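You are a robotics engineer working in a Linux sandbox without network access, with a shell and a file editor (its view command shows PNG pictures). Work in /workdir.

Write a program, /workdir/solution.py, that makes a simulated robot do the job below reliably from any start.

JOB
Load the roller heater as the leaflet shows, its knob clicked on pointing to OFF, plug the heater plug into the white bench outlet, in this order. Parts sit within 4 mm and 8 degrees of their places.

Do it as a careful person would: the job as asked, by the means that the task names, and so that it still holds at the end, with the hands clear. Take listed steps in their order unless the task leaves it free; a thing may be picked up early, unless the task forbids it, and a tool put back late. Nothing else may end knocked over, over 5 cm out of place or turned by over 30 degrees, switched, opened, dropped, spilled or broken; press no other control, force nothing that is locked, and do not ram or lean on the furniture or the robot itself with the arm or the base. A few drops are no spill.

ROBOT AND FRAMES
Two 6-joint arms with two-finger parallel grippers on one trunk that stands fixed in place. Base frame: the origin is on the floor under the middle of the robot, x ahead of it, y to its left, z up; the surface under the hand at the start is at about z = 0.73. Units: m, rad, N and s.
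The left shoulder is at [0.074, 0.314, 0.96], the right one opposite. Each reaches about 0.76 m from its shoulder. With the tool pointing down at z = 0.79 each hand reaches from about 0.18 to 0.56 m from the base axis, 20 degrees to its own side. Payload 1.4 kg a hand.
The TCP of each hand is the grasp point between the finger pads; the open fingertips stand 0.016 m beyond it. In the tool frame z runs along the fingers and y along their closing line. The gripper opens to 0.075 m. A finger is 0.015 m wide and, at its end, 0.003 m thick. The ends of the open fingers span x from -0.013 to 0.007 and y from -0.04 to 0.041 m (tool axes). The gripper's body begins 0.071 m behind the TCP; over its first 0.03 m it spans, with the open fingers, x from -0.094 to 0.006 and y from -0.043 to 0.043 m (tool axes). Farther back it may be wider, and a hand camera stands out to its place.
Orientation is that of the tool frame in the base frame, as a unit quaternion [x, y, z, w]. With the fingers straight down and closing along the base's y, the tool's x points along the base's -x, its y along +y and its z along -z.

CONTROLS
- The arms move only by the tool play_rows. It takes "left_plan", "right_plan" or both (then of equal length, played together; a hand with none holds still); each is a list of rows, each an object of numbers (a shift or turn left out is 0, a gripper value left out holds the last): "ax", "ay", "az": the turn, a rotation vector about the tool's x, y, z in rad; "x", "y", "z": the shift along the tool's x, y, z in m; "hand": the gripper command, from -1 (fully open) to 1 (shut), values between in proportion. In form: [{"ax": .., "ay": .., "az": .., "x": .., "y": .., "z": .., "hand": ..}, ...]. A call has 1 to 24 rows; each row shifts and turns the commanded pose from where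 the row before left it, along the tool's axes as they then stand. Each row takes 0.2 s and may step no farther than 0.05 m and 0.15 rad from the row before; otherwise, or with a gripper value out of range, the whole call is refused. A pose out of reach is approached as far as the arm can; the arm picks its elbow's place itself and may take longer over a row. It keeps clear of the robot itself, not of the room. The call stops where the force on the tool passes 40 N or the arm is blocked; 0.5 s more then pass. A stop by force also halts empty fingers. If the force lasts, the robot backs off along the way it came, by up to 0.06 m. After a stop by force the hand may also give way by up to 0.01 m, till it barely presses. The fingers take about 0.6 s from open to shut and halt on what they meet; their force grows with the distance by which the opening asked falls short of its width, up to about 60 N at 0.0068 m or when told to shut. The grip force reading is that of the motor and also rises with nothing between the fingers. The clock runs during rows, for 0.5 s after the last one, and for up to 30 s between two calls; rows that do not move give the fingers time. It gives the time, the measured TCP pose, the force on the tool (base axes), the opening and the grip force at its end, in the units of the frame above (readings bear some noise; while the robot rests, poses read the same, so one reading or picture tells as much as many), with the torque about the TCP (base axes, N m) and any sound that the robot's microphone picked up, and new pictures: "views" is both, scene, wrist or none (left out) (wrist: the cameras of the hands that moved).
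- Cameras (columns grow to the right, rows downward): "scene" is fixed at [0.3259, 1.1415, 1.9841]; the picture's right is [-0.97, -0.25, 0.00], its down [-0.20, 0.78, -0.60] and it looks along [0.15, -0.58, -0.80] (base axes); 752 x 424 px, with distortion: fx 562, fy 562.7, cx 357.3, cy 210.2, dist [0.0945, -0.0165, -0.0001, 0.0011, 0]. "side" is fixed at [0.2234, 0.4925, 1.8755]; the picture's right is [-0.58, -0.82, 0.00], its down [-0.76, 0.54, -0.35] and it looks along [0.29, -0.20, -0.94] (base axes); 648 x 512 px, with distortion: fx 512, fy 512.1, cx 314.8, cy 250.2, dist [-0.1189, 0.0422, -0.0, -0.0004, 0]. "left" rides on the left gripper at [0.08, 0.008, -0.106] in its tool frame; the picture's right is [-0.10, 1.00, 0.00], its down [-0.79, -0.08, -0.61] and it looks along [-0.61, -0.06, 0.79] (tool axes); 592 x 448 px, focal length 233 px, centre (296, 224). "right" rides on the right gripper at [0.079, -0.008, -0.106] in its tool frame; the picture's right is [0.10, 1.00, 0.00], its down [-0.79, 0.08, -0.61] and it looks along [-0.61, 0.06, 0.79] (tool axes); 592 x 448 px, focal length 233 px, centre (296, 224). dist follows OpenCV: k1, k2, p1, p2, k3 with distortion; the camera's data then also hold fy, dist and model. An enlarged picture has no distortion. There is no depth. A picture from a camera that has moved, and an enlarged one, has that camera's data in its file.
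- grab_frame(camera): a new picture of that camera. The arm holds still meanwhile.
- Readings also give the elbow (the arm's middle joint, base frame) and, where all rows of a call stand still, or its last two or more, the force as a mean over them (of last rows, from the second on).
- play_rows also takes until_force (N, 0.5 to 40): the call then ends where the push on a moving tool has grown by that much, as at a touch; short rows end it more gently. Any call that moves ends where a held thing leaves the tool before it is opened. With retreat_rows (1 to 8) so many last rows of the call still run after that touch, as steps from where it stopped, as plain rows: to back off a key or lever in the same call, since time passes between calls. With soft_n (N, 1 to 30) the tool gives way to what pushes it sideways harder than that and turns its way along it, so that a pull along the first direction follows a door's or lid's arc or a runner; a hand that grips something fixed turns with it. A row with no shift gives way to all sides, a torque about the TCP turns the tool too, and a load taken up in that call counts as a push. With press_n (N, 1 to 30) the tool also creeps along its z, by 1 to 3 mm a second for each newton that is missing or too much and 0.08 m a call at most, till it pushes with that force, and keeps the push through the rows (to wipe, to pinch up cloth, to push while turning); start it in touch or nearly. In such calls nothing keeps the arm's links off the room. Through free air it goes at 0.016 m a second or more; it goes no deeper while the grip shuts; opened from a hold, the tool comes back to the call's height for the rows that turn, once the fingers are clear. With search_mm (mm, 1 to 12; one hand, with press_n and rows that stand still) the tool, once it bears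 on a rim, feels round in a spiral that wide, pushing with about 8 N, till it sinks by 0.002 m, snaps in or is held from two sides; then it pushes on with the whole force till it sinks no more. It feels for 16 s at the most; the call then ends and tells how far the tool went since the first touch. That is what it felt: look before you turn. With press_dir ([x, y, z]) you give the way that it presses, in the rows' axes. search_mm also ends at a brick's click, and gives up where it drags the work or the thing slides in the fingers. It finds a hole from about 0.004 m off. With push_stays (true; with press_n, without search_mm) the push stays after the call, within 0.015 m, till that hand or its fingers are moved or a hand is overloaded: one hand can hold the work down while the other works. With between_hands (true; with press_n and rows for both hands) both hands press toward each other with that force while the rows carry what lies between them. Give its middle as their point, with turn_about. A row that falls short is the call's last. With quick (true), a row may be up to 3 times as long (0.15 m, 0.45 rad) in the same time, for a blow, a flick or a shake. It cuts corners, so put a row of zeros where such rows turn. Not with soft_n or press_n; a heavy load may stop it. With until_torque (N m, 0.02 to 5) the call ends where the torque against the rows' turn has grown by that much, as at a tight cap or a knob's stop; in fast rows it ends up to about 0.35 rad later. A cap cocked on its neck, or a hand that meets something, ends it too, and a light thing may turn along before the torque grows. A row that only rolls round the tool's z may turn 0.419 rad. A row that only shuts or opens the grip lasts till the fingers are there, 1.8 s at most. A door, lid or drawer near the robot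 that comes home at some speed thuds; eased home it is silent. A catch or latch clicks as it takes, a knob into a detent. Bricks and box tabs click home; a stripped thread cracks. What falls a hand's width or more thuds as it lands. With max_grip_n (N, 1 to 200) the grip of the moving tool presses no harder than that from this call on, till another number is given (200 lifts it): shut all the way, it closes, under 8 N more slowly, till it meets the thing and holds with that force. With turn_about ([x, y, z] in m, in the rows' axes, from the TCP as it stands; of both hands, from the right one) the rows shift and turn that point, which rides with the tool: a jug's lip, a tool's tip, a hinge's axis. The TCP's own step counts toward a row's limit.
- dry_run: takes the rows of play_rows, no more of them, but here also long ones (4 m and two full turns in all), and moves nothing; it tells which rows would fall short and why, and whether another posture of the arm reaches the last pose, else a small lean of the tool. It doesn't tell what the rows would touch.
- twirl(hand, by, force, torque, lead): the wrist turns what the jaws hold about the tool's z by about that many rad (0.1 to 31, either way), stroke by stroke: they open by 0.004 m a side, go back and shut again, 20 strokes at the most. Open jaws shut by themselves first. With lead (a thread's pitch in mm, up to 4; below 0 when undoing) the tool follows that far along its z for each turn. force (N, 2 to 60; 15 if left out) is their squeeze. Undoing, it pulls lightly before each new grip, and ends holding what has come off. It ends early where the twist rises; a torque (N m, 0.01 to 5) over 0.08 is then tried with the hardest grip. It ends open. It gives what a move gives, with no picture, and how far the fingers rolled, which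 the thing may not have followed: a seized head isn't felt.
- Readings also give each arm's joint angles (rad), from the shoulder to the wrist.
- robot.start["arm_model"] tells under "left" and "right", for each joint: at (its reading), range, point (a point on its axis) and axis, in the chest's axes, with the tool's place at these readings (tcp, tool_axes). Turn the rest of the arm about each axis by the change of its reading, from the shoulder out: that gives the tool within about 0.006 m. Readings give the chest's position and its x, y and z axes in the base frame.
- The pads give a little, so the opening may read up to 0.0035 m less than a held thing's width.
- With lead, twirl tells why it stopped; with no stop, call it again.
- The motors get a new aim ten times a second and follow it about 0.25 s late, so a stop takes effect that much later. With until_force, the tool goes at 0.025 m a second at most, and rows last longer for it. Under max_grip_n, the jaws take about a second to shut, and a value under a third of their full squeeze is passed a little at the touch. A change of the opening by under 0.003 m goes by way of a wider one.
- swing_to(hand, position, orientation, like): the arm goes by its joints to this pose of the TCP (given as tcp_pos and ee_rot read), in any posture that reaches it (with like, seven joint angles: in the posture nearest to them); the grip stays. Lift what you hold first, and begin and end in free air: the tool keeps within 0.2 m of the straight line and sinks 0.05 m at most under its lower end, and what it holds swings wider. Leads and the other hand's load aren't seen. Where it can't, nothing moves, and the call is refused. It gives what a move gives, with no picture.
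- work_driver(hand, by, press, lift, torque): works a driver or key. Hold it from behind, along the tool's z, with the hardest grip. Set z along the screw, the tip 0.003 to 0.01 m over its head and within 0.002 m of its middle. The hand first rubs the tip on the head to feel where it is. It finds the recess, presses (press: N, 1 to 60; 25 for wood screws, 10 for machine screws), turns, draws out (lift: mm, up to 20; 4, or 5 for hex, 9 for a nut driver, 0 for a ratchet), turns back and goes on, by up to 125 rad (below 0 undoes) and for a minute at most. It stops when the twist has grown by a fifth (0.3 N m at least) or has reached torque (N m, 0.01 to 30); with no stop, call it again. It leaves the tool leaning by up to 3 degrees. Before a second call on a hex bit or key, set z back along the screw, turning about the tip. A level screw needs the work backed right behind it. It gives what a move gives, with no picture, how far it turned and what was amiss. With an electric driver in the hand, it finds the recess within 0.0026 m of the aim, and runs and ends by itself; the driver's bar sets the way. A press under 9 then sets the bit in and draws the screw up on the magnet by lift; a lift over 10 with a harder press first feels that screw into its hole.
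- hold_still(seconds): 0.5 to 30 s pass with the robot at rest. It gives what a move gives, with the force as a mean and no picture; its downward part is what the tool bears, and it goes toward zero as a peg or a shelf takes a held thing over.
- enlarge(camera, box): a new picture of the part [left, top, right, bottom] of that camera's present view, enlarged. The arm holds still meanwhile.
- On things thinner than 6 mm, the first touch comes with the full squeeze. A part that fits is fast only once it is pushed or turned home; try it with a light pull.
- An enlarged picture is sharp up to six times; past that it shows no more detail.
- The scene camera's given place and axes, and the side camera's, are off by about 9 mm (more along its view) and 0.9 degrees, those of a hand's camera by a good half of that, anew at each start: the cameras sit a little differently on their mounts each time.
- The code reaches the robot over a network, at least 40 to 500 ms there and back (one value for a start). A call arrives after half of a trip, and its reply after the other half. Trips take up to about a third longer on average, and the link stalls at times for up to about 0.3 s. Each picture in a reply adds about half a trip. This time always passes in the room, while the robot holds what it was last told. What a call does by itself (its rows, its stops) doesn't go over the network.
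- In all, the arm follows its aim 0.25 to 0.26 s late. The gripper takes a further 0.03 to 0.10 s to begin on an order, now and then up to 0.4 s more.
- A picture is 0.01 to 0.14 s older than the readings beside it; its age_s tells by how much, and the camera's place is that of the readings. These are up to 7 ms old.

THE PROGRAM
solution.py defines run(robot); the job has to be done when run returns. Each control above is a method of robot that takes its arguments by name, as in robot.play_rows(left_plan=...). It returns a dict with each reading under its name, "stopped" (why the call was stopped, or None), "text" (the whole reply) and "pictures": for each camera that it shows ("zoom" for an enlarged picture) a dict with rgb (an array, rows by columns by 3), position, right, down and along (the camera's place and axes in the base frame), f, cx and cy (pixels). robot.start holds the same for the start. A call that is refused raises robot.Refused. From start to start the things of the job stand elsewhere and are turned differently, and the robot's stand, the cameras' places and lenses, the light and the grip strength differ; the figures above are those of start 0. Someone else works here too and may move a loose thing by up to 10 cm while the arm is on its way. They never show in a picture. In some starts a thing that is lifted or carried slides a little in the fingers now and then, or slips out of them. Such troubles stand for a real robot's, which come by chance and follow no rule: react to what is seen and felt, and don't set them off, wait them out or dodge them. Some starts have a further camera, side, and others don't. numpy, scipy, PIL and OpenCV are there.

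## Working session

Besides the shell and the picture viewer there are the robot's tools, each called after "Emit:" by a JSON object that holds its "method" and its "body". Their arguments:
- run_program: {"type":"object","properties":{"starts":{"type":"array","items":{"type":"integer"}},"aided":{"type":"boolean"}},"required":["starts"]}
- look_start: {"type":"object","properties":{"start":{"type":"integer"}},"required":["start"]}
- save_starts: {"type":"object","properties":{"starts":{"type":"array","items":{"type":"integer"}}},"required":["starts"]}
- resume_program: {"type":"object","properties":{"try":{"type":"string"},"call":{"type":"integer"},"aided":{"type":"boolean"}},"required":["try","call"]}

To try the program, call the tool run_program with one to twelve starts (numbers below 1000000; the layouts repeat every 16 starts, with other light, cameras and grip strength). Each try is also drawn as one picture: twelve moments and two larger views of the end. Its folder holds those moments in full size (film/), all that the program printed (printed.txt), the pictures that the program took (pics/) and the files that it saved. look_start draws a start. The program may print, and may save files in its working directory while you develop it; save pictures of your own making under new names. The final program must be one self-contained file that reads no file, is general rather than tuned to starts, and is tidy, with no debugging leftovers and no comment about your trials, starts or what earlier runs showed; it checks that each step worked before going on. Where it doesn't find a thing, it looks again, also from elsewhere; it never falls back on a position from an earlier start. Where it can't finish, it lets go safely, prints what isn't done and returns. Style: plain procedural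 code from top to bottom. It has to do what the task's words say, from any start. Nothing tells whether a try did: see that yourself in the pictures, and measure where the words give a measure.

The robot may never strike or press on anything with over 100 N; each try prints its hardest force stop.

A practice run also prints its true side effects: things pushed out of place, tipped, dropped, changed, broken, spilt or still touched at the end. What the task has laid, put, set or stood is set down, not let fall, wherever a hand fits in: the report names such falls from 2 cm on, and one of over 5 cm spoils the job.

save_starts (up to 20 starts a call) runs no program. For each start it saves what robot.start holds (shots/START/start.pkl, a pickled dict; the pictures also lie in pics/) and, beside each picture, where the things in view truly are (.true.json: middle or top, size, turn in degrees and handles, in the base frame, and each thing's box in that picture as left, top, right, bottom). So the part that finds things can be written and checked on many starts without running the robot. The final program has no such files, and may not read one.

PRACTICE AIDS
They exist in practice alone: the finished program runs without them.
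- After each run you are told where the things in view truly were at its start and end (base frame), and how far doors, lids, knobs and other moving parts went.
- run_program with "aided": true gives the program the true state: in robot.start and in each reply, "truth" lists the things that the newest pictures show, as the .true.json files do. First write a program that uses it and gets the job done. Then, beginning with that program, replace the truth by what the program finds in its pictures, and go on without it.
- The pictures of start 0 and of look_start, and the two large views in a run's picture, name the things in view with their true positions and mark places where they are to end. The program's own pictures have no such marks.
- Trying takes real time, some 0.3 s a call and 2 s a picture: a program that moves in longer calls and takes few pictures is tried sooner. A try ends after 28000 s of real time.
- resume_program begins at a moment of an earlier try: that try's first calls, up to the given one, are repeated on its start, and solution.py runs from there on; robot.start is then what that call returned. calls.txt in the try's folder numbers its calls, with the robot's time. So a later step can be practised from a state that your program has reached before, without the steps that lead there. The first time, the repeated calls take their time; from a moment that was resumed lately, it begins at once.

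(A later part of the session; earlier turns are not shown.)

Emit:
{"method": "run_program", "body": {"starts": [14,13,1,6]}}

```text
start 14: the program ran to its end; ended at 546 s after 267 calls; force stops 0; side effects: hr medium is still touched; picture: runs/020_start14/film.png
truly, at the start (base frame, m): large heated roller middle [0.449, -0.087, 0.761], turned -82.0 degrees; large heated roller middle [0.399, 0.068, 0.761], turned -102.0 degrees; large heated roller middle [0.441, 0.253, 0.761], turned -166.0 degrees; large heated roller middle [0.481, -0.173, 0.761], turned -21.0 degrees; medium heated roller middle [0.388, -0.284, 0.761], turned 45.0 degrees; medium heated roller middle [0.363, -0.062, 0.761], turned 136.0 degrees; medium heated roller middle [0.32, -0.17, 0.761], turned -4.0 degrees; medium heated roller middle [0.781, 0.141, 0.761], turned 104.0 degrees; small heated roller middle [0.395, -0.209, 0.761], turned 153.0 degrees; small heated roller middle [0.495, 0.062, 0.761], turned -77.0 degrees; small heated roller middle [0.598, -0.291, 0.761], turned 57.0 degrees; small heated roller middle [0.388, -0.113, 0.761], turned -109.0 degrees; small heated roller middle [0.402, 0.164, 0.761], turned -126.0 degrees; roller pin pot middle [0.457, 0.365, 0.752], turned 82.0 degrees; clear roller cover middle [0.605, 0.566, 0.779], turned -127.0 degrees; heat knob middle [0.44, 0.474, 0.739], turned 53.0 degrees
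truly, at the end (base frame, m): large heated roller middle [0.648, 0.265, 0.803], turned -44.0 degrees; large heated roller middle [0.638, 0.211, 0.803], turned -95.0 degrees; large heated roller middle [0.628, 0.157, 0.803], turned -164.0 degrees; large heated roller middle [0.658, 0.319, 0.803], turned 18.0 degrees; medium heated roller middle [0.596, 0.275, 0.803], turned 104.0 degrees; medium heated roller middle [0.575, 0.167, 0.803], turned 174.0 degrees; medium heated roller middle [0.585, 0.221, 0.803], turned 45.0 degrees; medium heated roller middle [0.222, 0.499, 0.961], turned 169.0 degrees; small heated roller middle [0.395, -0.209, 0.761], turned 153.0 degrees; small heated roller middle [0.495, 0.062, 0.761], turned -77.0 degrees; small heated roller middle [0.598, -0.291, 0.761], turned 57.0 degrees; small heated roller middle [0.388, -0.113, 0.761], turned -109.0 degrees; small heated roller middle [0.402, 0.164, 0.761], turned -126.0 degrees; roller pin pot middle [0.457, 0.365, 0.752], turned 82.0 degrees; clear roller cover middle [0.605, 0.566, 0.779], turned -127.0 degrees; heat knob middle [0.44, 0.474, 0.739], turned 53.0 degrees
The left hand found no place for what it holds.
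Not in place: medium roller, small roller, small roller, small roller, small roller, small roller, knob, pot, cover, plug

start 13: the program ran to its end; ended at 1049 s after 492 calls; force stops 0; side effects: none; picture: runs/020_start13/film.png
truly, at the start (base frame, m): large heated roller middle [0.398, -0.228, 0.761], turned 25.0 degrees; large heated roller middle [0.277, 0.124, 0.761], turned 84.0 degrees; large heated roller middle [0.368, 0.398, 0.761], turned 83.0 degrees; large heated roller middle [0.324, -0.054, 0.761], turned 33.0 degrees; medium heated roller middle [0.346, 0.102, 0.761], turned 68.0 degrees; medium heated roller middle [0.351, 0.01, 0.761], turned -66.0 degrees; medium heated roller middle [0.254, -0.023, 0.761], turned 68.0 degrees; medium heated roller middle [0.318, 0.328, 0.761], turned 161.0 degrees; small heated roller middle [0.44, 0.042, 0.761], turned 75.0 degrees; small heated roller middle [0.397, -0.06, 0.761], turned 16.0 degrees; small heated roller middle [0.318, -0.168, 0.761], turned -160.0 degrees; small heated roller middle [0.295, 0.051, 0.761], turned -148.0 degrees; small heated roller middle [0.523, -0.19, 0.761], turned -30.0 degrees; roller pin pot middle [0.391, 0.48, 0.752], turned -175.0 degrees; clear roller cover middle [0.577, 0.608, 0.779], turned -100.0 degrees; heat knob middle [0.407, 0.743, 0.739], turned -56.0 degrees
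truly, at the end (base frame, m): large heated roller middle [0.587, 0.389, 0.803], turned 145.0 degrees; large heated roller middle [0.568, 0.282, 0.803], turned -164.0 degrees; large heated roller middle [0.558, 0.228, 0.803], turned 54.0 degrees; large heated roller middle [0.577, 0.336, 0.803], turned 155.0 degrees; medium heated roller middle [0.515, 0.292, 0.803], turned 98.0 degrees; medium heated roller middle [0.524, 0.346, 0.803], turned -25.0 degrees; medium heated roller middle [0.535, 0.4, 0.803], turned 139.0 degrees; medium heated roller middle [0.505, 0.237, 0.803], turned -168.0 degrees; small heated roller middle [0.457, 0.243, 0.803], turned 96.0 degrees; small heated roller middle [0.473, 0.327, 0.803], turned 48.0 degrees; small heated roller middle [0.481, 0.369, 0.803], turned -98.0 degrees; small heated roller middle [0.466, 0.285, 0.803], turned -107.0 degrees; small heated roller middle [0.489, 0.412, 0.803], turned -18.0 degrees; roller pin pot middle [0.541, 0.161, 0.774], turned 166.0 degrees; clear roller cover middle [0.524, 0.317, 0.815], turned -101.0 degrees; heat knob middle [0.453, 0.177, 0.775], turned -100.0 degrees
The heater is loaded and plugged in.

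start 1: the program ran to its end; ended at 1077 s after 583 calls; force stops 0; side effects: none; picture: runs/020_start1/film.png
truly, at the start (base frame, m): large heated roller middle [0.33, 0.051, 0.761], turned 64.0 degrees; large heated roller middle [0.377, -0.134, 0.761], turned 84.0 degrees; large heated roller middle [0.713, 0.347, 0.761], turned -117.0 degrees; large heated roller middle [0.297, -0.083, 0.761], turned -55.0 degrees; medium heated roller middle [0.513, -0.08, 0.761], turned -48.0 degrees; medium heated roller middle [0.737, 0.131, 0.761], turned 143.0 degrees; medium heated roller middle [0.447, 0.154, 0.761], turned -94.0 degrees; medium heated roller middle [0.389, 0.265, 0.761], turned -14.0 degrees; small heated roller middle [0.367, 0.118, 0.761], turned 38.0 degrees; small heated roller middle [0.517, 0.13, 0.761], turned 170.0 degrees; small heated roller middle [0.441, 0.387, 0.761], turned 1.0 degrees; small heated roller middle [0.494, 0.025, 0.761], turned -97.0 degrees; small heated roller middle [0.356, 0.313, 0.761], turned 96.0 degrees; roller pin pot middle [0.408, 0.491, 0.752], turned -127.0 degrees; clear roller cover middle [0.621, 0.697, 0.779], turned -93.0 degrees; heat knob middle [0.457, 0.444, 0.739], turned 51.0 degrees
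truly, at the end (base frame, m): large heated roller middle [0.638, 0.353, 0.803], turned 94.0 degrees; large heated roller middle [0.658, 0.461, 0.803], turned 132.0 degrees; large heated roller middle [0.628, 0.299, 0.803], turned -179.0 degrees; large heated roller middle [0.648, 0.407, 0.803], turned -7.0 degrees; medium heated roller middle [0.606, 0.471, 0.803], turned -19.0 degrees; medium heated roller middle [0.595, 0.417, 0.803], turned 141.0 degrees; medium heated roller middle [0.585, 0.362, 0.803], turned -83.0 degrees; medium heated roller middle [0.576, 0.308, 0.803], turned 4.0 degrees; small heated roller middle [0.544, 0.398, 0.803], turned 57.0 degrees; small heated roller middle [0.552, 0.44, 0.803], turned 178.0 degrees; small heated roller middle [0.536, 0.355, 0.803], turned -20.0 degrees; small heated roller middle [0.56, 0.482, 0.803], turned -79.0 degrees; small heated roller middle [0.528, 0.313, 0.803], turned 95.0 degrees; roller pin pot middle [0.612, 0.232, 0.774], turned -138.0 degrees; clear roller cover middle [0.594, 0.388, 0.815], turned -100.0 degrees; heat knob middle [0.524, 0.248, 0.775], turned -99.0 degrees
The heater is loaded and plugged in.

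start 6: the program ran to its end; ended at 1293 s after 745 calls; force stops 0; side effects: none; picture: runs/020_start6/film.png
truly, at the start (base frame, m): large heated roller middle [0.401, -0.078, 0.761], turned -87.0 degrees; large heated roller middle [0.379, -0.211, 0.761], turned -6.0 degrees; large heated roller middle [0.436, 0.313, 0.761], turned 99.0 degrees; large heated roller middle [0.427, -0.288, 0.761], turned -38.0 degrees; medium heated roller middle [0.522, -0.032, 0.761], turned -27.0 degrees; medium heated roller middle [0.396, 0.187, 0.761], turned 124.0 degrees; medium heated roller middle [0.46, -0.137, 0.761], turned 66.0 degrees; medium heated roller middle [0.322, -0.138, 0.761], turned -36.0 degrees; small heated roller middle [0.523, -0.114, 0.761], turned -20.0 degrees; small heated roller middle [0.695, 0.02, 0.761], turned -124.0 degrees; small heated roller middle [0.484, -0.208, 0.761], turned 125.0 degrees; small heated roller middle [0.445, 0.039, 0.761], turned -169.0 degrees; small heated roller middle [0.573, -0.285, 0.761], turned 35.0 degrees; roller pin pot middle [0.512, 0.431, 0.752], turned 147.0 degrees; clear roller cover middle [0.646, 0.557, 0.779], turned -98.0 degrees; heat knob middle [0.461, 0.384, 0.739], turned -126.0 degrees
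truly, at the end (base frame, m): large heated roller middle [0.639, 0.211, 0.803], turned -58.0 degrees; large heated roller middle [0.648, 0.266, 0.803], turned 34.0 degrees; large heated roller middle [0.628, 0.157, 0.803], turned 92.0 degrees; large heated roller middle [0.658, 0.319, 0.803], turned 12.0 degrees; medium heated roller middle [0.586, 0.221, 0.803], turned -8.0 degrees; medium heated roller middle [0.575, 0.167, 0.803], turned 134.0 degrees; medium heated roller middle [0.596, 0.275, 0.803], turned 104.0 degrees; medium heated roller middle [0.605, 0.329, 0.803], turned 13.0 degrees; small heated roller middle [0.537, 0.214, 0.803], turned 9.0 degrees; small heated roller middle [0.552, 0.299, 0.803], turned -145.0 degrees; small heated roller middle [0.544, 0.257, 0.803], turned 155.0 degrees; small heated roller middle [0.528, 0.172, 0.803], turned -151.0 degrees; small heated roller middle [0.56, 0.341, 0.803], turned 104.0 degrees; roller pin pot middle [0.612, 0.09, 0.774], turned 137.0 degrees; clear roller cover middle [0.594, 0.246, 0.815], turned -100.0 degrees; heat knob middle [0.524, 0.107, 0.775], turned -101.0 degrees
Not in place: plug
```

```bash
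cd /workdir; python summ.py 020 f | cut -c1-190 | awk 'NR<140' | grep -v "relay -inf\|tool_for -inf\|inf 180"
```

```text
== runs/020_start1 ['1076.6', '#583', 'c120'] {'hover': (21, 0.61), 'load': (27, 0.59), 'heater': (38, 0.63), 'sits': (16, 0.6), 'over': (2, 0.75), 'outlet': (1, 0.79), 'plugged': (2, 0.5)} 
   152.0 #85 : search ['large'] left (0.38, 0.08) 25
   512.1 #275 medium: load 0.5909 [-0.16 0.04 -0.06 5.55 9.53 -4.41] 28.5
   520.1 #280 medium: lower 0.0335 [ 5.36 2.28 48.33 12.09 -27.53 2.35] [0.3 0.3 1.8]
   524.0 #284 medium: load 0.5909 [ 0.16 -0.04 -0.22 2.05 -0.11 -1.61] 28.5
   724.9 #399 knob: feel [ 0.4 0.08 9.02 0.69 1.55 -0.53] [0.3 0.6 4.2]
   727.7 #400 knob: feel [ 0.84 -0.03 8.92 -0.07 -2.61 -1.03] [-3.4 1.1 3.9]
   730.6 #401 knob: feel [ 1.68 -0.25 9.21 -0.51 -1.94 6.14] [ 0.4 -0.2 3.7]
   733.4 #402 knob: feel [ 2.18 -0.06 9.21 1.14 -2.98 6.44] [ 1. -0.3 3.8]
   736.3 #403 knob: feel [ 2.66 -0.86 9.6 2.8 -4.01 6.73] [3.8 0.1 4.5]
   748.4 #412 knob: feel [ 0.47 0.85 9.23 -0.36 1.17 0.44] [1.6 0. 3.1]
   751.2 #413 knob: feel [ 0.73 0.25 10.01 -0.99 -3.45 0.01] [3.5 0.2 2.5]
   754.0 #414 knob: feel [ 1.2 0.2 9.61 -0.98 -3.44 -0.74] [1. 0.3 3.5]
   756.9 #415 knob: feel [ 1.64 0.63 9.51 2.47 -5.25 1.63] [ 1.2 -0.7 4. ]
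   759.7 #416 knob: feel [ 1.94 0.52 9.51 3.24 -3.42 3.14] [ 1.6 -0.8 3.5]
   771.6 #425 knob: feel [ 0.61 1.02 9.12 0.63 -3.85 0.64] [ 1.1 -1. 4.7]
   774.5 #426 knob: feel [ 0.9 0.83 9.22 -0.56 -5.03 3.34] [-0.1 0.2 2.8]
   777.3 #427 knob: feel [ 1.54 0.72 9.22 -0.85 -4.83 5.88] [ 2.5 -0.5 3.5]
   780.1 #428 knob: feel [ 1.91 0.36 9.22 -2.62 -3.31 7.56] [0.2 0.2 3.9]
   783.0 #429 knob: feel [ 1.89 0.22 9.12 -3.68 -4.95 7.61] [ 0.4 -0.8 4. ]
   795.0 #438 knob: feel [ 0.76 0.68 9.1 -0.42 -5.09 1.59] [-0.2 -0.8 4.3]
   797.9 #439 knob: feel [ 1.18 0.78 9.29 0.05 -7.31 5.22] [0.1 0.3 2.9]
   800.7 #440 knob: feel [ 1.83 0.55 9.4 -0.54 -4.59 3.65] [1.8 0.6 4.3]
   803.6 #441 knob: feel [ 2.23 0.43 9.4 -2.6 -2.89 5.59] [2.1 0.1 4.5]
   806.4 #442 knob: feel [ 2.41 0.7 9.3 -0.67 -4.1 7.8 ] [2.2 1.3 3.1]
   848.5 #466 knob: feel [-0.54 -0.39 8.76 1.04 -6.24 -3.17] [-3.6 0.6 4.7]
   851.3 #467 knob: feel [-0.07 -0.39 8.96 1.14 -8.51 -3.34] [ 0.5 -0.1 3.4]
   854.1 #468 knob: feel [ 0.83 0.12 9.16 0.69 -6.24 -1.78] [ 2.5 -0.9 -0.2]
   857.0 #469 knob: feel [ 1.6 0.04 1.51 0.68 -6.28 -0.2 ] [ 0.6 -0.3 0.4]
   859.5 #470 knob: pushed 18 [ 1.51 -0.14 -1.47 -1.73 -12.66 3.34] [ 0.5 0.4 -1.1]
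   896.2 #493 pot: relay -5.8942 left (array([0.4 , 0.42, 0.73]), array([-0., 0., 1.]))
   896.2 #493 cover: approach left cover [624.66 686.1 728.37] -5.4622 63.8148
   967.3 #531 cover: sits 0.7727 [-2.43 0.02 -1.12 2.32 7.18 4.17]
   1051.9 #570 plug: feel [ 1.95 -0.02 17.96 -1.03 -10.19 2.35] [ 1.9 -0.9 -0.2]
   1054.7 #571 plug: feel [ 1.16 -0.98 14.01 -5.73 -4.64 -3.3 ] [ 0.2 -0.1 0.5]
   1057.5 #572 plug: pushed 18 [ 1.43 -0.86 5.19 -16.33 -1.86 -3.05] [-2.7 -0.7 -0.4]
   1061.1 #573 plug: pushed 28 [ 1.74 -4.03 -1.31 -49.92 10.22 -11.46] [ 2.1 -1.2 0.4]
   1065.5 #577 plug: plugged 0.5 0.4167 [-0.18 -0.2 0.88 -8.85 10.52 5.95]
   1069.9 #581 plug: plugged 0.6379 0.45 [ 0.18 0.15 0.87 -8.03 7.25 17.87]
== runs/020_start13 ['1049.1', '#492', 'c91'] {'hover': (17, 0.74), 'load': (22, 0.6), 'heater': (35, 0.62), 'sits': (16, 0.75), 'over': (2, 0.75), 'outlet': (1, 0.9), 'plugged': (1, 0.58)} 
   774.2 #361 knob: feel [ 0.38 0.29 3.85 1.9 -0.57 -1.27] [-0.7 0.3 1.1]
   776.5 #362 knob: pushed 18 [-0.42 -0.29 0.27 -2.13 1.35 -3.98] [ 0. -0.7 3.1]
   779.3 #363 knob: pushed 28 [-0.37 -0.43 0.5 -2.48 3.67 -1.56] [0.6 0.1 0.7]
   793.0 #372 knob: feel [-0.59 -0.26 3.71 -0.09 -1.71 -5.66] [0.3 0.6 1. ]
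   795.3 #373 knob: pushed 18 [-0.19 -0.42 0.96 -0.05 0.14 -4.34] [ 1.7 -0.9 1.7]
   798.1 #374 knob: pushed 28 [-0.63 -0.87 0.9 -2.01 4.45 -5. ] [ 0.6 -0.6 2.4]
   814.0 #384 knob: feel [-1.77 -0.02 10.05 0.92 3.28 2.79] [-1. 1.2 6.7]
   817.1 #385 knob: feel [-0.19 -0.15 3.06 4.95 -2.64 3.42] [ 2. -0.6 -0.5]
   819.5 #386 knob: pushed 18 [-0.25 0.34 -0.11 6.32 -2.57 2.14] [ 0.6 -0.3 0.9]
   822.3 #387 knob: pushed 28 [ 0.51 0.91 0.67 3.46 -2.55 5.74] [ 2. -0.7 2.1]
   836.7 #396 knob: feel [-0.31 0.21 10.02 2.37 -4.02 -0.06] [-1. 0.9 6.3]
   839.8 #397 knob: feel [-0.04 -0.63 1.44 -3.95 -4.2 0.72] [ 0.5 -0.3 0.8]
   842.2 #398 knob: pushed 18 [-0.7 -0.85 0.06 -5.92 -2.32 0.61] [ 2.2 -1.3 0.7]
   845.1 #399 knob: pushed 28 [-0.33 -0.64 -0.21 -6.71 -0.02 4.38] [-1.6 0.3 0.2]
   966.5 #456 plug: no way left [0.54 0.11 0.98]
   1028.1 #483 plug: feel [ 0.65 -0.86 15.24 0.05 -3.07 -2.07] [-0.1 -0.7 1.3]
   1031.1 #484 plug: pushed 18 [ 0.65 -1.59 2.97 -4.93 -3.17 -3.33] [-0.2 -0.7 1.3]
   1034.4 #485 plug: pushed 28 [ 1.35 -2.61 -1.73 -8.16 -2.59 -8.55] [-4. 0.9 3.2]
   1039.8 #489 plug: plugged 0.5806 0.6333 [ 0.38 0.02 0.1 4.43 19.16 -5.27]
== runs/020_start14 ['546.2', '#267', 'c66'] {'hover': (8, 0.94), 'load': (14, 0.17), 'heater': (14, 0.69), 'sits': (7, 0.81)} relays 2 feel 0
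   160.9 #85 : search ['cover'] left (0.38, 0.08) 25
   209.9 #101 : relay -5.5299 left (array([0.4 , 0.3 , 0.73]), array([-0., -0., 1.]))
   209.9 #101 medium: approach left medium [779.76 134.16 730.41] -5.5299 67.9719
   209.9 #101 medium: no way left [0.77 0.14 0.83]
   474.6 #235 medium: relay -5.5647 left (array([0.42, 0.3 , 0.73]), array([-0., -0., 1.]))
   474.6 #235 medium: approach left medium [779.76 134.16 730.41] -5.7209 67.9719
   508.1 #248 medium: load 0.1714 [-12.65 1.59 -4.74 1. -15.85 -1.7 ] 30.0
   513.9 #251 medium: load 0.3636 [ 3.57 -11.2 1.11 -3.19 27.09 5.9 ] 29.9
   519.2 #254 medium: load 0.4091 [ 4.55 -4.64 0.42 1.59 15.38 -2.88] 29.9
   524.9 #257 medium: load 0.2667 [ 3.75 -8.74 0.53 1.59 3.76 -2.81] 29.8
   529.6 #260 medium: load 0.4773 [ 3.82 -11.08 1.22 -3.38 20.7 6.14] 29.8
   535.0 #263 medium: load 0.3902 [ 0.45 -1.22 -0.28 -3.99 15.53 7.21] 29.8
   540.8 #266 medium: load 0.2727 [ 3.2 -11.29 1.46 0.18 25.04 -0.36] 29.7
== runs/020_start6 ['1293.2', '#745', 'c110'] {'hover': (22, 0.62), 'load': (42, 0.52), 'heater': (42, 0.65), 'sits': (16, 0.63), 'over': (2, 0.64), 'outlet': (10, 0.68)} relays 1 feel 44
   336.8 #191 medium: load 0.5682 [-0.57 -0. -0.36 4.2 2.66 -2.86] 28.3
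   379.9 #217 medium: lower -0.001 [ 3.44 0.13 7.08 -6.19 -16.14 -5.48] [-0.3 0.2 1.6]
   645.2 #368 knob: feel [-0.09 -0.4 4.47 3.53 -4.73 0.76] [1. 0. 0.1]
   647.9 #369 knob: pushed 18 [ 0.11 -0.16 -0.32 5.1 -4.6 2.47] [ 1.1 -0.1 3. ]
   651.6 #370 knob: pushed 28 [ 0.07 0.3 -0.13 6.52 -6.87 4.18] [2.1 0. 1.3]
   662.0 #379 knob: feel [ 0.46 0.04 7.36 -2.46 -1.68 2.64] [-0.4 -0.1 0.7]
   664.8 #380 knob: feel [ 0.7 0.27 0.32 -3.45 4.08 4.85] [-0.6 0.2 1.7]
   667.4 #381 knob: pushed 18 [ 0.71 -0.06 0.92 -5.37 3.91 5.08] [ 4.2 -1.4 -0.2]
   671.0 #382 knob: pushed 28 [ 0.09 0.72 0.63 -1.67 6.25 7.85] [ 0.9 -0.5 0.6]
   681.7 #391 knob: feel [ 0.39 0.3 2.55 1.15 -1.07 2.4 ] [1.1 0.7 0.8]
   684.4 #392 knob: pushed 18 [ 0.32 0.16 -0.34 -1.58 -3.7 6.61] [ 0.7 -0.5 2.4]
   688.0 #393 knob: pushed 28 [ 0.11 -0.02 0.88 -0.27 2.74 8.02] [ 0.7 -0.8 -0.2]
   700.1 #403 knob: feel [ 0.08 0.12 4.22 -0.01 -2.87 0.16] [-0.2 0.1 0.2]
   702.7 #404 knob: pushed 18 [ 0.11 0.14 -0.36 -0.33 -2.89 3.19] [ 0.5 -0.5 1.7]
   706.3 #405 knob: pushed 28 [ 0.08 0.14 -0.46 -0.64 -2.89 6.04] [ 0.8 -1.3 2.3]
   746.1 #429 knob: feel [ 1.76 -1.02 9.96 -4.35 -6.56 1.09] [ 0.3 -0.2 3. ]
   748.9 #430 knob: feel [ 2.3 -0.77 10.04 -2.49 -8.29 4.53] [0.5 0.3 2.8]
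   751.7 #431 knob: feel [ 3.06 -1.42 10.64 -6.42 -8.68 2.65] [ 2.9 -0.8 3.3]
   754.5 #432 knob: feel [ 3.36 -1.42 10.46 -8.6 -6.93 2.38] [ 1.9 -2. 3.3]
   757.3 #433 knob: feel [ 3.45 -1.61 10.26 -10.93 -9.43 6.1 ] [ 1.4 -1.5 3.1]
   765.8 #440 knob: feel [ 0.48 -0.25 4.33 -4.72 -2.95 -0.99] [-0.3 -0.2 0.3]
   768.4 #441 knob: pushed 18 [ 0.52 1.07 0.72 3.34 -2.17 -2.01] [-0.6 0.1 2.5]
   772.2 #442 knob: pushed 28 [ 0.19 0.66 -0.39 5.26 -3.87 1.05] [ 1.4 -0.3 2.7]
   784.4 #452 knob: feel [ 0.4 -0.22 4.47 -2.97 -0.99 3.02] [-0.3 -0.1 1. ]
   787.0 #453 knob: pushed 18 [ 0.13 0.34 -0.31 -0.39 -0.77 1. ] [ 0.5 -1.3 0.1]
   790.6 #454 knob: pushed 28 [0.3 0.85 1.28 5.04 3.83 3.98] [0.3 0.1 0. ]
   802.9 #464 knob: feel [ 0.44 -0.13 4.5 2.07 5. 0.73] [0.5 0.8 0.8]
   805.4 #465 knob: pushed 18 [-0.41 -0.11 0.04 1.84 9.2 -2.16] [ 0.3 -0.3 1.1]
   809.0 #466 knob: pushed 28 [-0.47 -0.08 -0.35 1.82 9.18 -2.99] [-0.4 -1.4 2.3]
   848.0 #490 knob: feel [ 0.47 -0.03 3.33 1.08 -1.34 0.93] [ 0. -0.4 0.9]
   850.7 #491 knob: pushed 18 [-0.12 -0.13 0.16 0.4 2.52 3.06] [1. 0. 0.4]
   854.3 #492 knob: pushed 28 [ 0.35 0.53 0.53 4.98 -1. 1.94] [ 0.5 -0.2 0.5]
   864.9 #501 knob: feel [-0.83 0.46 9.62 -0.63 3.19 4.14] [-0.2 0.1 4.8]
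   867.7 #502 knob: feel [ 0.25 0.05 1.53 -2.53 -0.92 5.86] [ 2.1 -0.7 -0.8]
   870.3 #503 knob: pushed 18 [ 0.1 -0.07 -0.36 -2.75 0.99 4.14] [-0.4 0.4 0.3]
   874.1 #504 knob: pushed 28 [ 0.35 0.17 1.53 -2.86 -1.36 4.98] [ 2.8 -2.4 0. ]
   886.3 #514 knob: feel [ 0.14 -0.09 3.7 2.38 1.62 -0.26] [ 0.1 -0.5 1.1]
   889.0 #515 knob: pushed 18 [ 0.3 -0.3 0.6 0.32 -0.53 2.07] [ 2.3 -1.2 1.9]
   892.6 #516 knob: pushed 28 [-0.07 -0.6 -0.79 -3.42 -2.87 -0.04] [ 2.1 -1.1 -3.4]
   1067.6 #612 plug: feel [ 1.27 -0.51 17.36 -2.6 -7.04 3.73] [-0.2 -0.7 0.6]
   1070.4 #613 plug: feel [ 1.75 -0.39 14.49 -1.44 -3.67 -1. ] [ 1.7 -0.6 -0.5]
   1072.9 #614 plug: pushed 18 [ 1.36 -1.1 5.94 -10.74 -2.65 -5.35] [ 1.7 -1.8 -0.9]
   1076.0 #615 plug: pushed 28 [ 2.58 -4.71 2.54 -28.21 8.81 -8.88] [ 3.1 -3.3 -0.4]
   1077.4 #616 plug: astray left [ 0.96 -1.3 -25.57 2.55 -3.7 0.05] [-1.1 0.3 -0.3]
   1090.1 #626 plug: feel [ 2.19 0.19 17.74 -2.67 -3.36 5.6 ] [-0.1 0.2 1.3]
   1093.0 #627 plug: feel [ 2.34 -0.9 14.94 -6.89 -4.47 1.73] [ 4.2 -2.7 0.5]
   1095.5 #628 plug: pushed 18 [ 1.54 -1.89 4.81 -13.09 1.94 -4.09] [ 2.6 -3. 0.6]
   1098.4 #629 plug: pushed 28 [ 2.92 -3.53 3.05 -35.64 10.55 -9.63] [ 2.7 -2.8 0.1]
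   1110.6 #639 plug: feel [ 2.21 -0.76 15.66 -6.13 -10.17 -1.97] [-0.2 -0.7 -0.1]
   1112.8 #640 plug: pushed 18 [ 1.37 -2.42 5.73 -10.73 -2.58 -10.6 ] [ 2.9 -1.9 0. ]
   1115.6 #641 plug: pushed 28 [ 3.63 -3.55 3.02 -33.14 11.37 -22.41] [ 2.7 -2. 0.1]
   1129.8 #652 plug: feel [ 1.94 -0.14 16.88 -8.95 -12.13 -3.48] [-1.7 1.2 1.6]
   1132.6 #653 plug: feel [ 1.67 -0.56 13.52 -8.25 -5.67 -5.14] [ 1.4 -0.3 1.6]
   1134.7 #654 plug: pushed 18 [ 1.34 -1.99 7.95 -15.41 2.32 -6.58] [ 2.9 -2.5 -0.5]
   1137.5 #655 plug: pushed 28 [ 2.39 -4.07 4.26 -35.05 10.91 -6.14] [-5.3 2.5 1.4]
   1152.1 #666 plug: feel [ 2.59 -1.09 17.41 -6.41 -6.02 -2.75] [-0.6 0.8 1.4]
   1154.9 #667 plug: feel [ 2.31 -0.79 14.24 -5.39 -3.49 -1.59] [ 0.1 -0.7 0.1]
   1157.0 #668 plug: pushed 18 [ 1.13 -2.72 5.71 -12.64 4.07 -12.18] [-0.3 -0.3 -1. ]
   1159.6 #669 plug: pushed 28 [ 2.25 -4.07 3.16 -25.66 2.93 -6.59] [-3.7 2.2 1.4]
   1170.5 #678 plug: feel [ 2.72 -0.69 17.62 -6.23 -14. 1.35] [ 0.1 -0.3 -0.1]
   1173.3 #679 plug: feel [ 3.24 -1.66 16.41 -11.56 -15.82 -4.48] [ 1.4 -1.4 0.8]
   1176.1 #680 plug: feel [ 3.44 -2.13 14.42 -11.62 -13.91 -7.34] [ 1.8 -1.5 0.1]
   1178.3 #681 plug: pushed 18 [ 3.36 -2.66 6.88 -20.92 -11.09 -10.96] [ 3.1 -2.1 0.7]
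   1180.8 #682 plug: pushed 28 [ 4.64 -5.28 4.51 -52.53 -2.69 -23.25] [ 0.9 -0.1 0.3]
```

```bash
cd /workdir; for s in 13 6 1; do echo == $s; grep "heard" runs/020_start$s/log.txt | sed 's/stopped in row \([0-9]*\).*asked;/STOP \1/; s/the commanded pose now lies.*got//' | cut -c1-150; done; grep -A3 "#362\|#369" runs/020_start13/log.txt | head -8 | cut -c1-420;  grep "#615" runs/020_start6/log.txt | cut -c1-520
```

```text
== 13
 845.1 #399 c79   text: heard: snap | STOP 10 
1034.4 #485 c90   text: heard: snap | STOP 12 
== 6
 892.6 #516 c88   text: heard: snap | STOP 15 
== 1
 859.5 #470 c103   text: heard: snap | STOP 10 
1061.1 #573 c120   text: heard: snap | STOP 15 
 776.5 #362 c78   text: stopped in row 7 (left hand): the force on the tool changed by as much as was asked; the commanded pose now lies on the row's line, as far along as the tool got
 776.5 #362 c78 resync left stopped in row 7 (left hand): the force on the tool changed by as much as was asked; the commanded pose now lies on the row's line, as far along as the tool got [ 0.  -0.7  3.1]
 776.5 #362 c78 pushed 18 [-0.42 -0.29  0.27 -2.13  1.35 -3.98] [ 0.  -0.7  3.1]
 779.3 #363 c78   text: stopped in row 9 (left hand): the force on the tool changed by as much as was asked; the commanded pose now lies on the row's line, as far along as the tool got
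 779.3 #363 c78 resync left stopped in row 9 (left hand): the force on the tool changed by as much as was asked; the commanded pose now lies on the row's line, as far along as the tool got [0.6 0.1 0.7]
 779.3 #363 c78 pushed 28 [-0.37 -0.43  0.5  -2.48  3.67 -1.56] [0.6 0.1 0.7]
--
 787.2 #369 c79 settle left 0 [ 0.74 -0.86 -1.13 -4.42  3.75 -4.71]
1076.0 #615 c103   text: stopped in row 13 (left hand): the force on the tool changed by as much as was asked; the commanded pose now lies on the row's line, as far along as the tool got
1076.0 #615 c103 resync left stopped in row 13 (left hand): the force on the tool changed by as much as was asked; the commanded pose now lies on the row's line, as far along as the tool got [ 3.1 -3.3 -0.4]
1076.0 #615 c103 pushed 28 [  2.58  -4.71   2.54 -28.21   8.81  -8.88] [ 3.1 -3.3 -0.4]
```

```bash
cd /workdir; for s in 13 6; do echo == $s; awk '/load_part knob/{f=1} /load_part pot/{f=0} f' runs/020_start$s/log.txt | grep " load \| grip \|approach\|set down" | cut -c1-130; done; awk '/taken/{f=1} f' runs/020_start6/log.txt | grep " load " | cut -c1-130 | head
```

```text
== 13
 741.0 #347 c77 approach left knob [383.03 756.36 730.28] -0.6349 24.9936
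 757.2 #354 c78 grip 28.9 30.0 [-0.54  0.01  0.23  0.63 -4.46  0.09]
 768.0 #358 c78 load 0.8667 [ 0.06 -0.23 -1.93  7.35 -2.38 -6.15] 28.9
 785.1 #368 c79 load 0.8667 [ -0.1   -0.02   0.08  -0.57 -12.29  -2.66] 28.9
 804.2 #379 c79 load 0.8889 [ -0.17  -0.01   0.07   0.67 -11.92   0.14] 28.9
 828.4 #392 c79 load 0.8889 [-0.03 -0.02 -0.05  5.01 -6.07  3.19] 28.9
== 6
 621.5 #354 c76 approach left knob [457.33 382.76 730.11] -0.6821 20.0115
 633.0 #361 c77 grip 28.9 30.0 [ 0.11  0.17  0.63 -4.6  -3.82 -2.34]
 639.0 #364 c77 load 0.9111 [ 0.07 -0.16 -1.73  8.25 22.44  6.81] 28.8
 656.2 #375 c78 load 0.9091 [ 0.04 -0.03 -0.15  3.05  0.71  3.21] 28.8
 675.6 #387 c78 load 0.8889 [ -0.03  -0.02   0.03   2.86 -10.3    5.86] 28.8
 692.6 #398 c78 load 0.9111 [-0.07 -0.    0.04  3.31 -7.47  5.47] 28.8
 714.1 #410 c79 load 0.9318 [-0.22 -0.02  0.43 -1.89  3.24  4.12] 28.8
 718.9 #413 c80 set down [ 0.45 -0.98 -0.58  2.59 -3.74 -0.82] [ 0.  -1.5  0.5]
 722.0 #415 c81 approach left knob [418.51 297.95 730.  ] -0.6611 20.0
 732.3 #421 c82 grip 28.7 30.0 [-0.09 -0.31  0.1  -0.   -1.64  0.35]
 738.2 #424 c83 load 0.7045 [ -0.99  -0.18  -1.12  -0.24 -14.09  15.95] 28.5
 761.1 #437 c83 load 0.7907 [ 0.16  0.04 -0.21  2.22  4.51 13.17] 28.5
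 776.8 #447 c84 load 0.8605 [-0.01  0.07 -0.14  3.85 -4.16 11.97] 28.5
 795.2 #459 c84 load 0.907 [ 0.06 -0.   -0.18  7.16  1.23  8.15] 28.5
 816.7 #471 c85 load 0.9048 [-0.33 -0.02  0.39 -1.84 -7.89  3.36] 28.5
 821.4 #474 c85 set down [ 0.37 -0.36 -0.72  2.65 -1.71 -2.08] [ 0.1 -0.4  1.2]
 824.6 #476 c86 approach left knob [418.51 297.95 730.  ] -0.6611 20.0
 834.3 #482 c87 grip 28.6 30.0 [ 0.45 -0.18  1.97  3.91 -1.53 -2.9 ]
 840.1 #485 c88 load 0.913 [-0.53 -0.24 -2.   12.83 -9.93 -1.71] 28.6
 858.9 #497 c88 load 0.8696 [-0.11 -0.04 -0.53  4.64 -0.05 -1.9 ] 28.6
 878.7 #509 c88 load 0.913 [-0.04 -0.05 -0.03  2.09 -2.37  0.84] 28.6
1062.8 #609 c103 load 0.8103 [-0.28 -0.29  1.36 -7.32 36.54 -8.23] 27.2
1082.0 #621 c103 load 0.8421 [ 0.45  0.1  -1.15  1.49 34.18  5.43] 27.1
1104.1 #635 c103 load 0.7931 [ 0.55 -0.01 -1.02  1.52 32.76  4.48] 27.1
1121.8 #647 c104 load 0.7586 [ 0.42  0.05 -0.75  0.61 22.85  0.65] 27.1
1143.7 #661 c104 load 0.7414 [ 0.32 -0.07 -1.01 -3.22 40.55 -1.52] 27.1
1165.7 #675 c105 load 0.8293 [-0.01 -0.01 -0.35 -1.19 18.19 -1.59] 27.1
1187.2 #688 c105 load 0.6375 [-0.12  0.01 -0.57  1.2  34.85  2.04] 27.1
1210.1 #702 c106 load 0.725 [ -1.09  -0.11   0.5   -6.39 -42.41  -0.79] 26.9
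1231.2 #714 c106 load 0.6375 [ 1.35  0.1  -1.21 -0.88 37.25 -2.82] 26.9
1249.8 #726 c107 load 0.7 [ -1.37  -0.04   0.97  -8.05 -39.1   -4.66] 27.0
```

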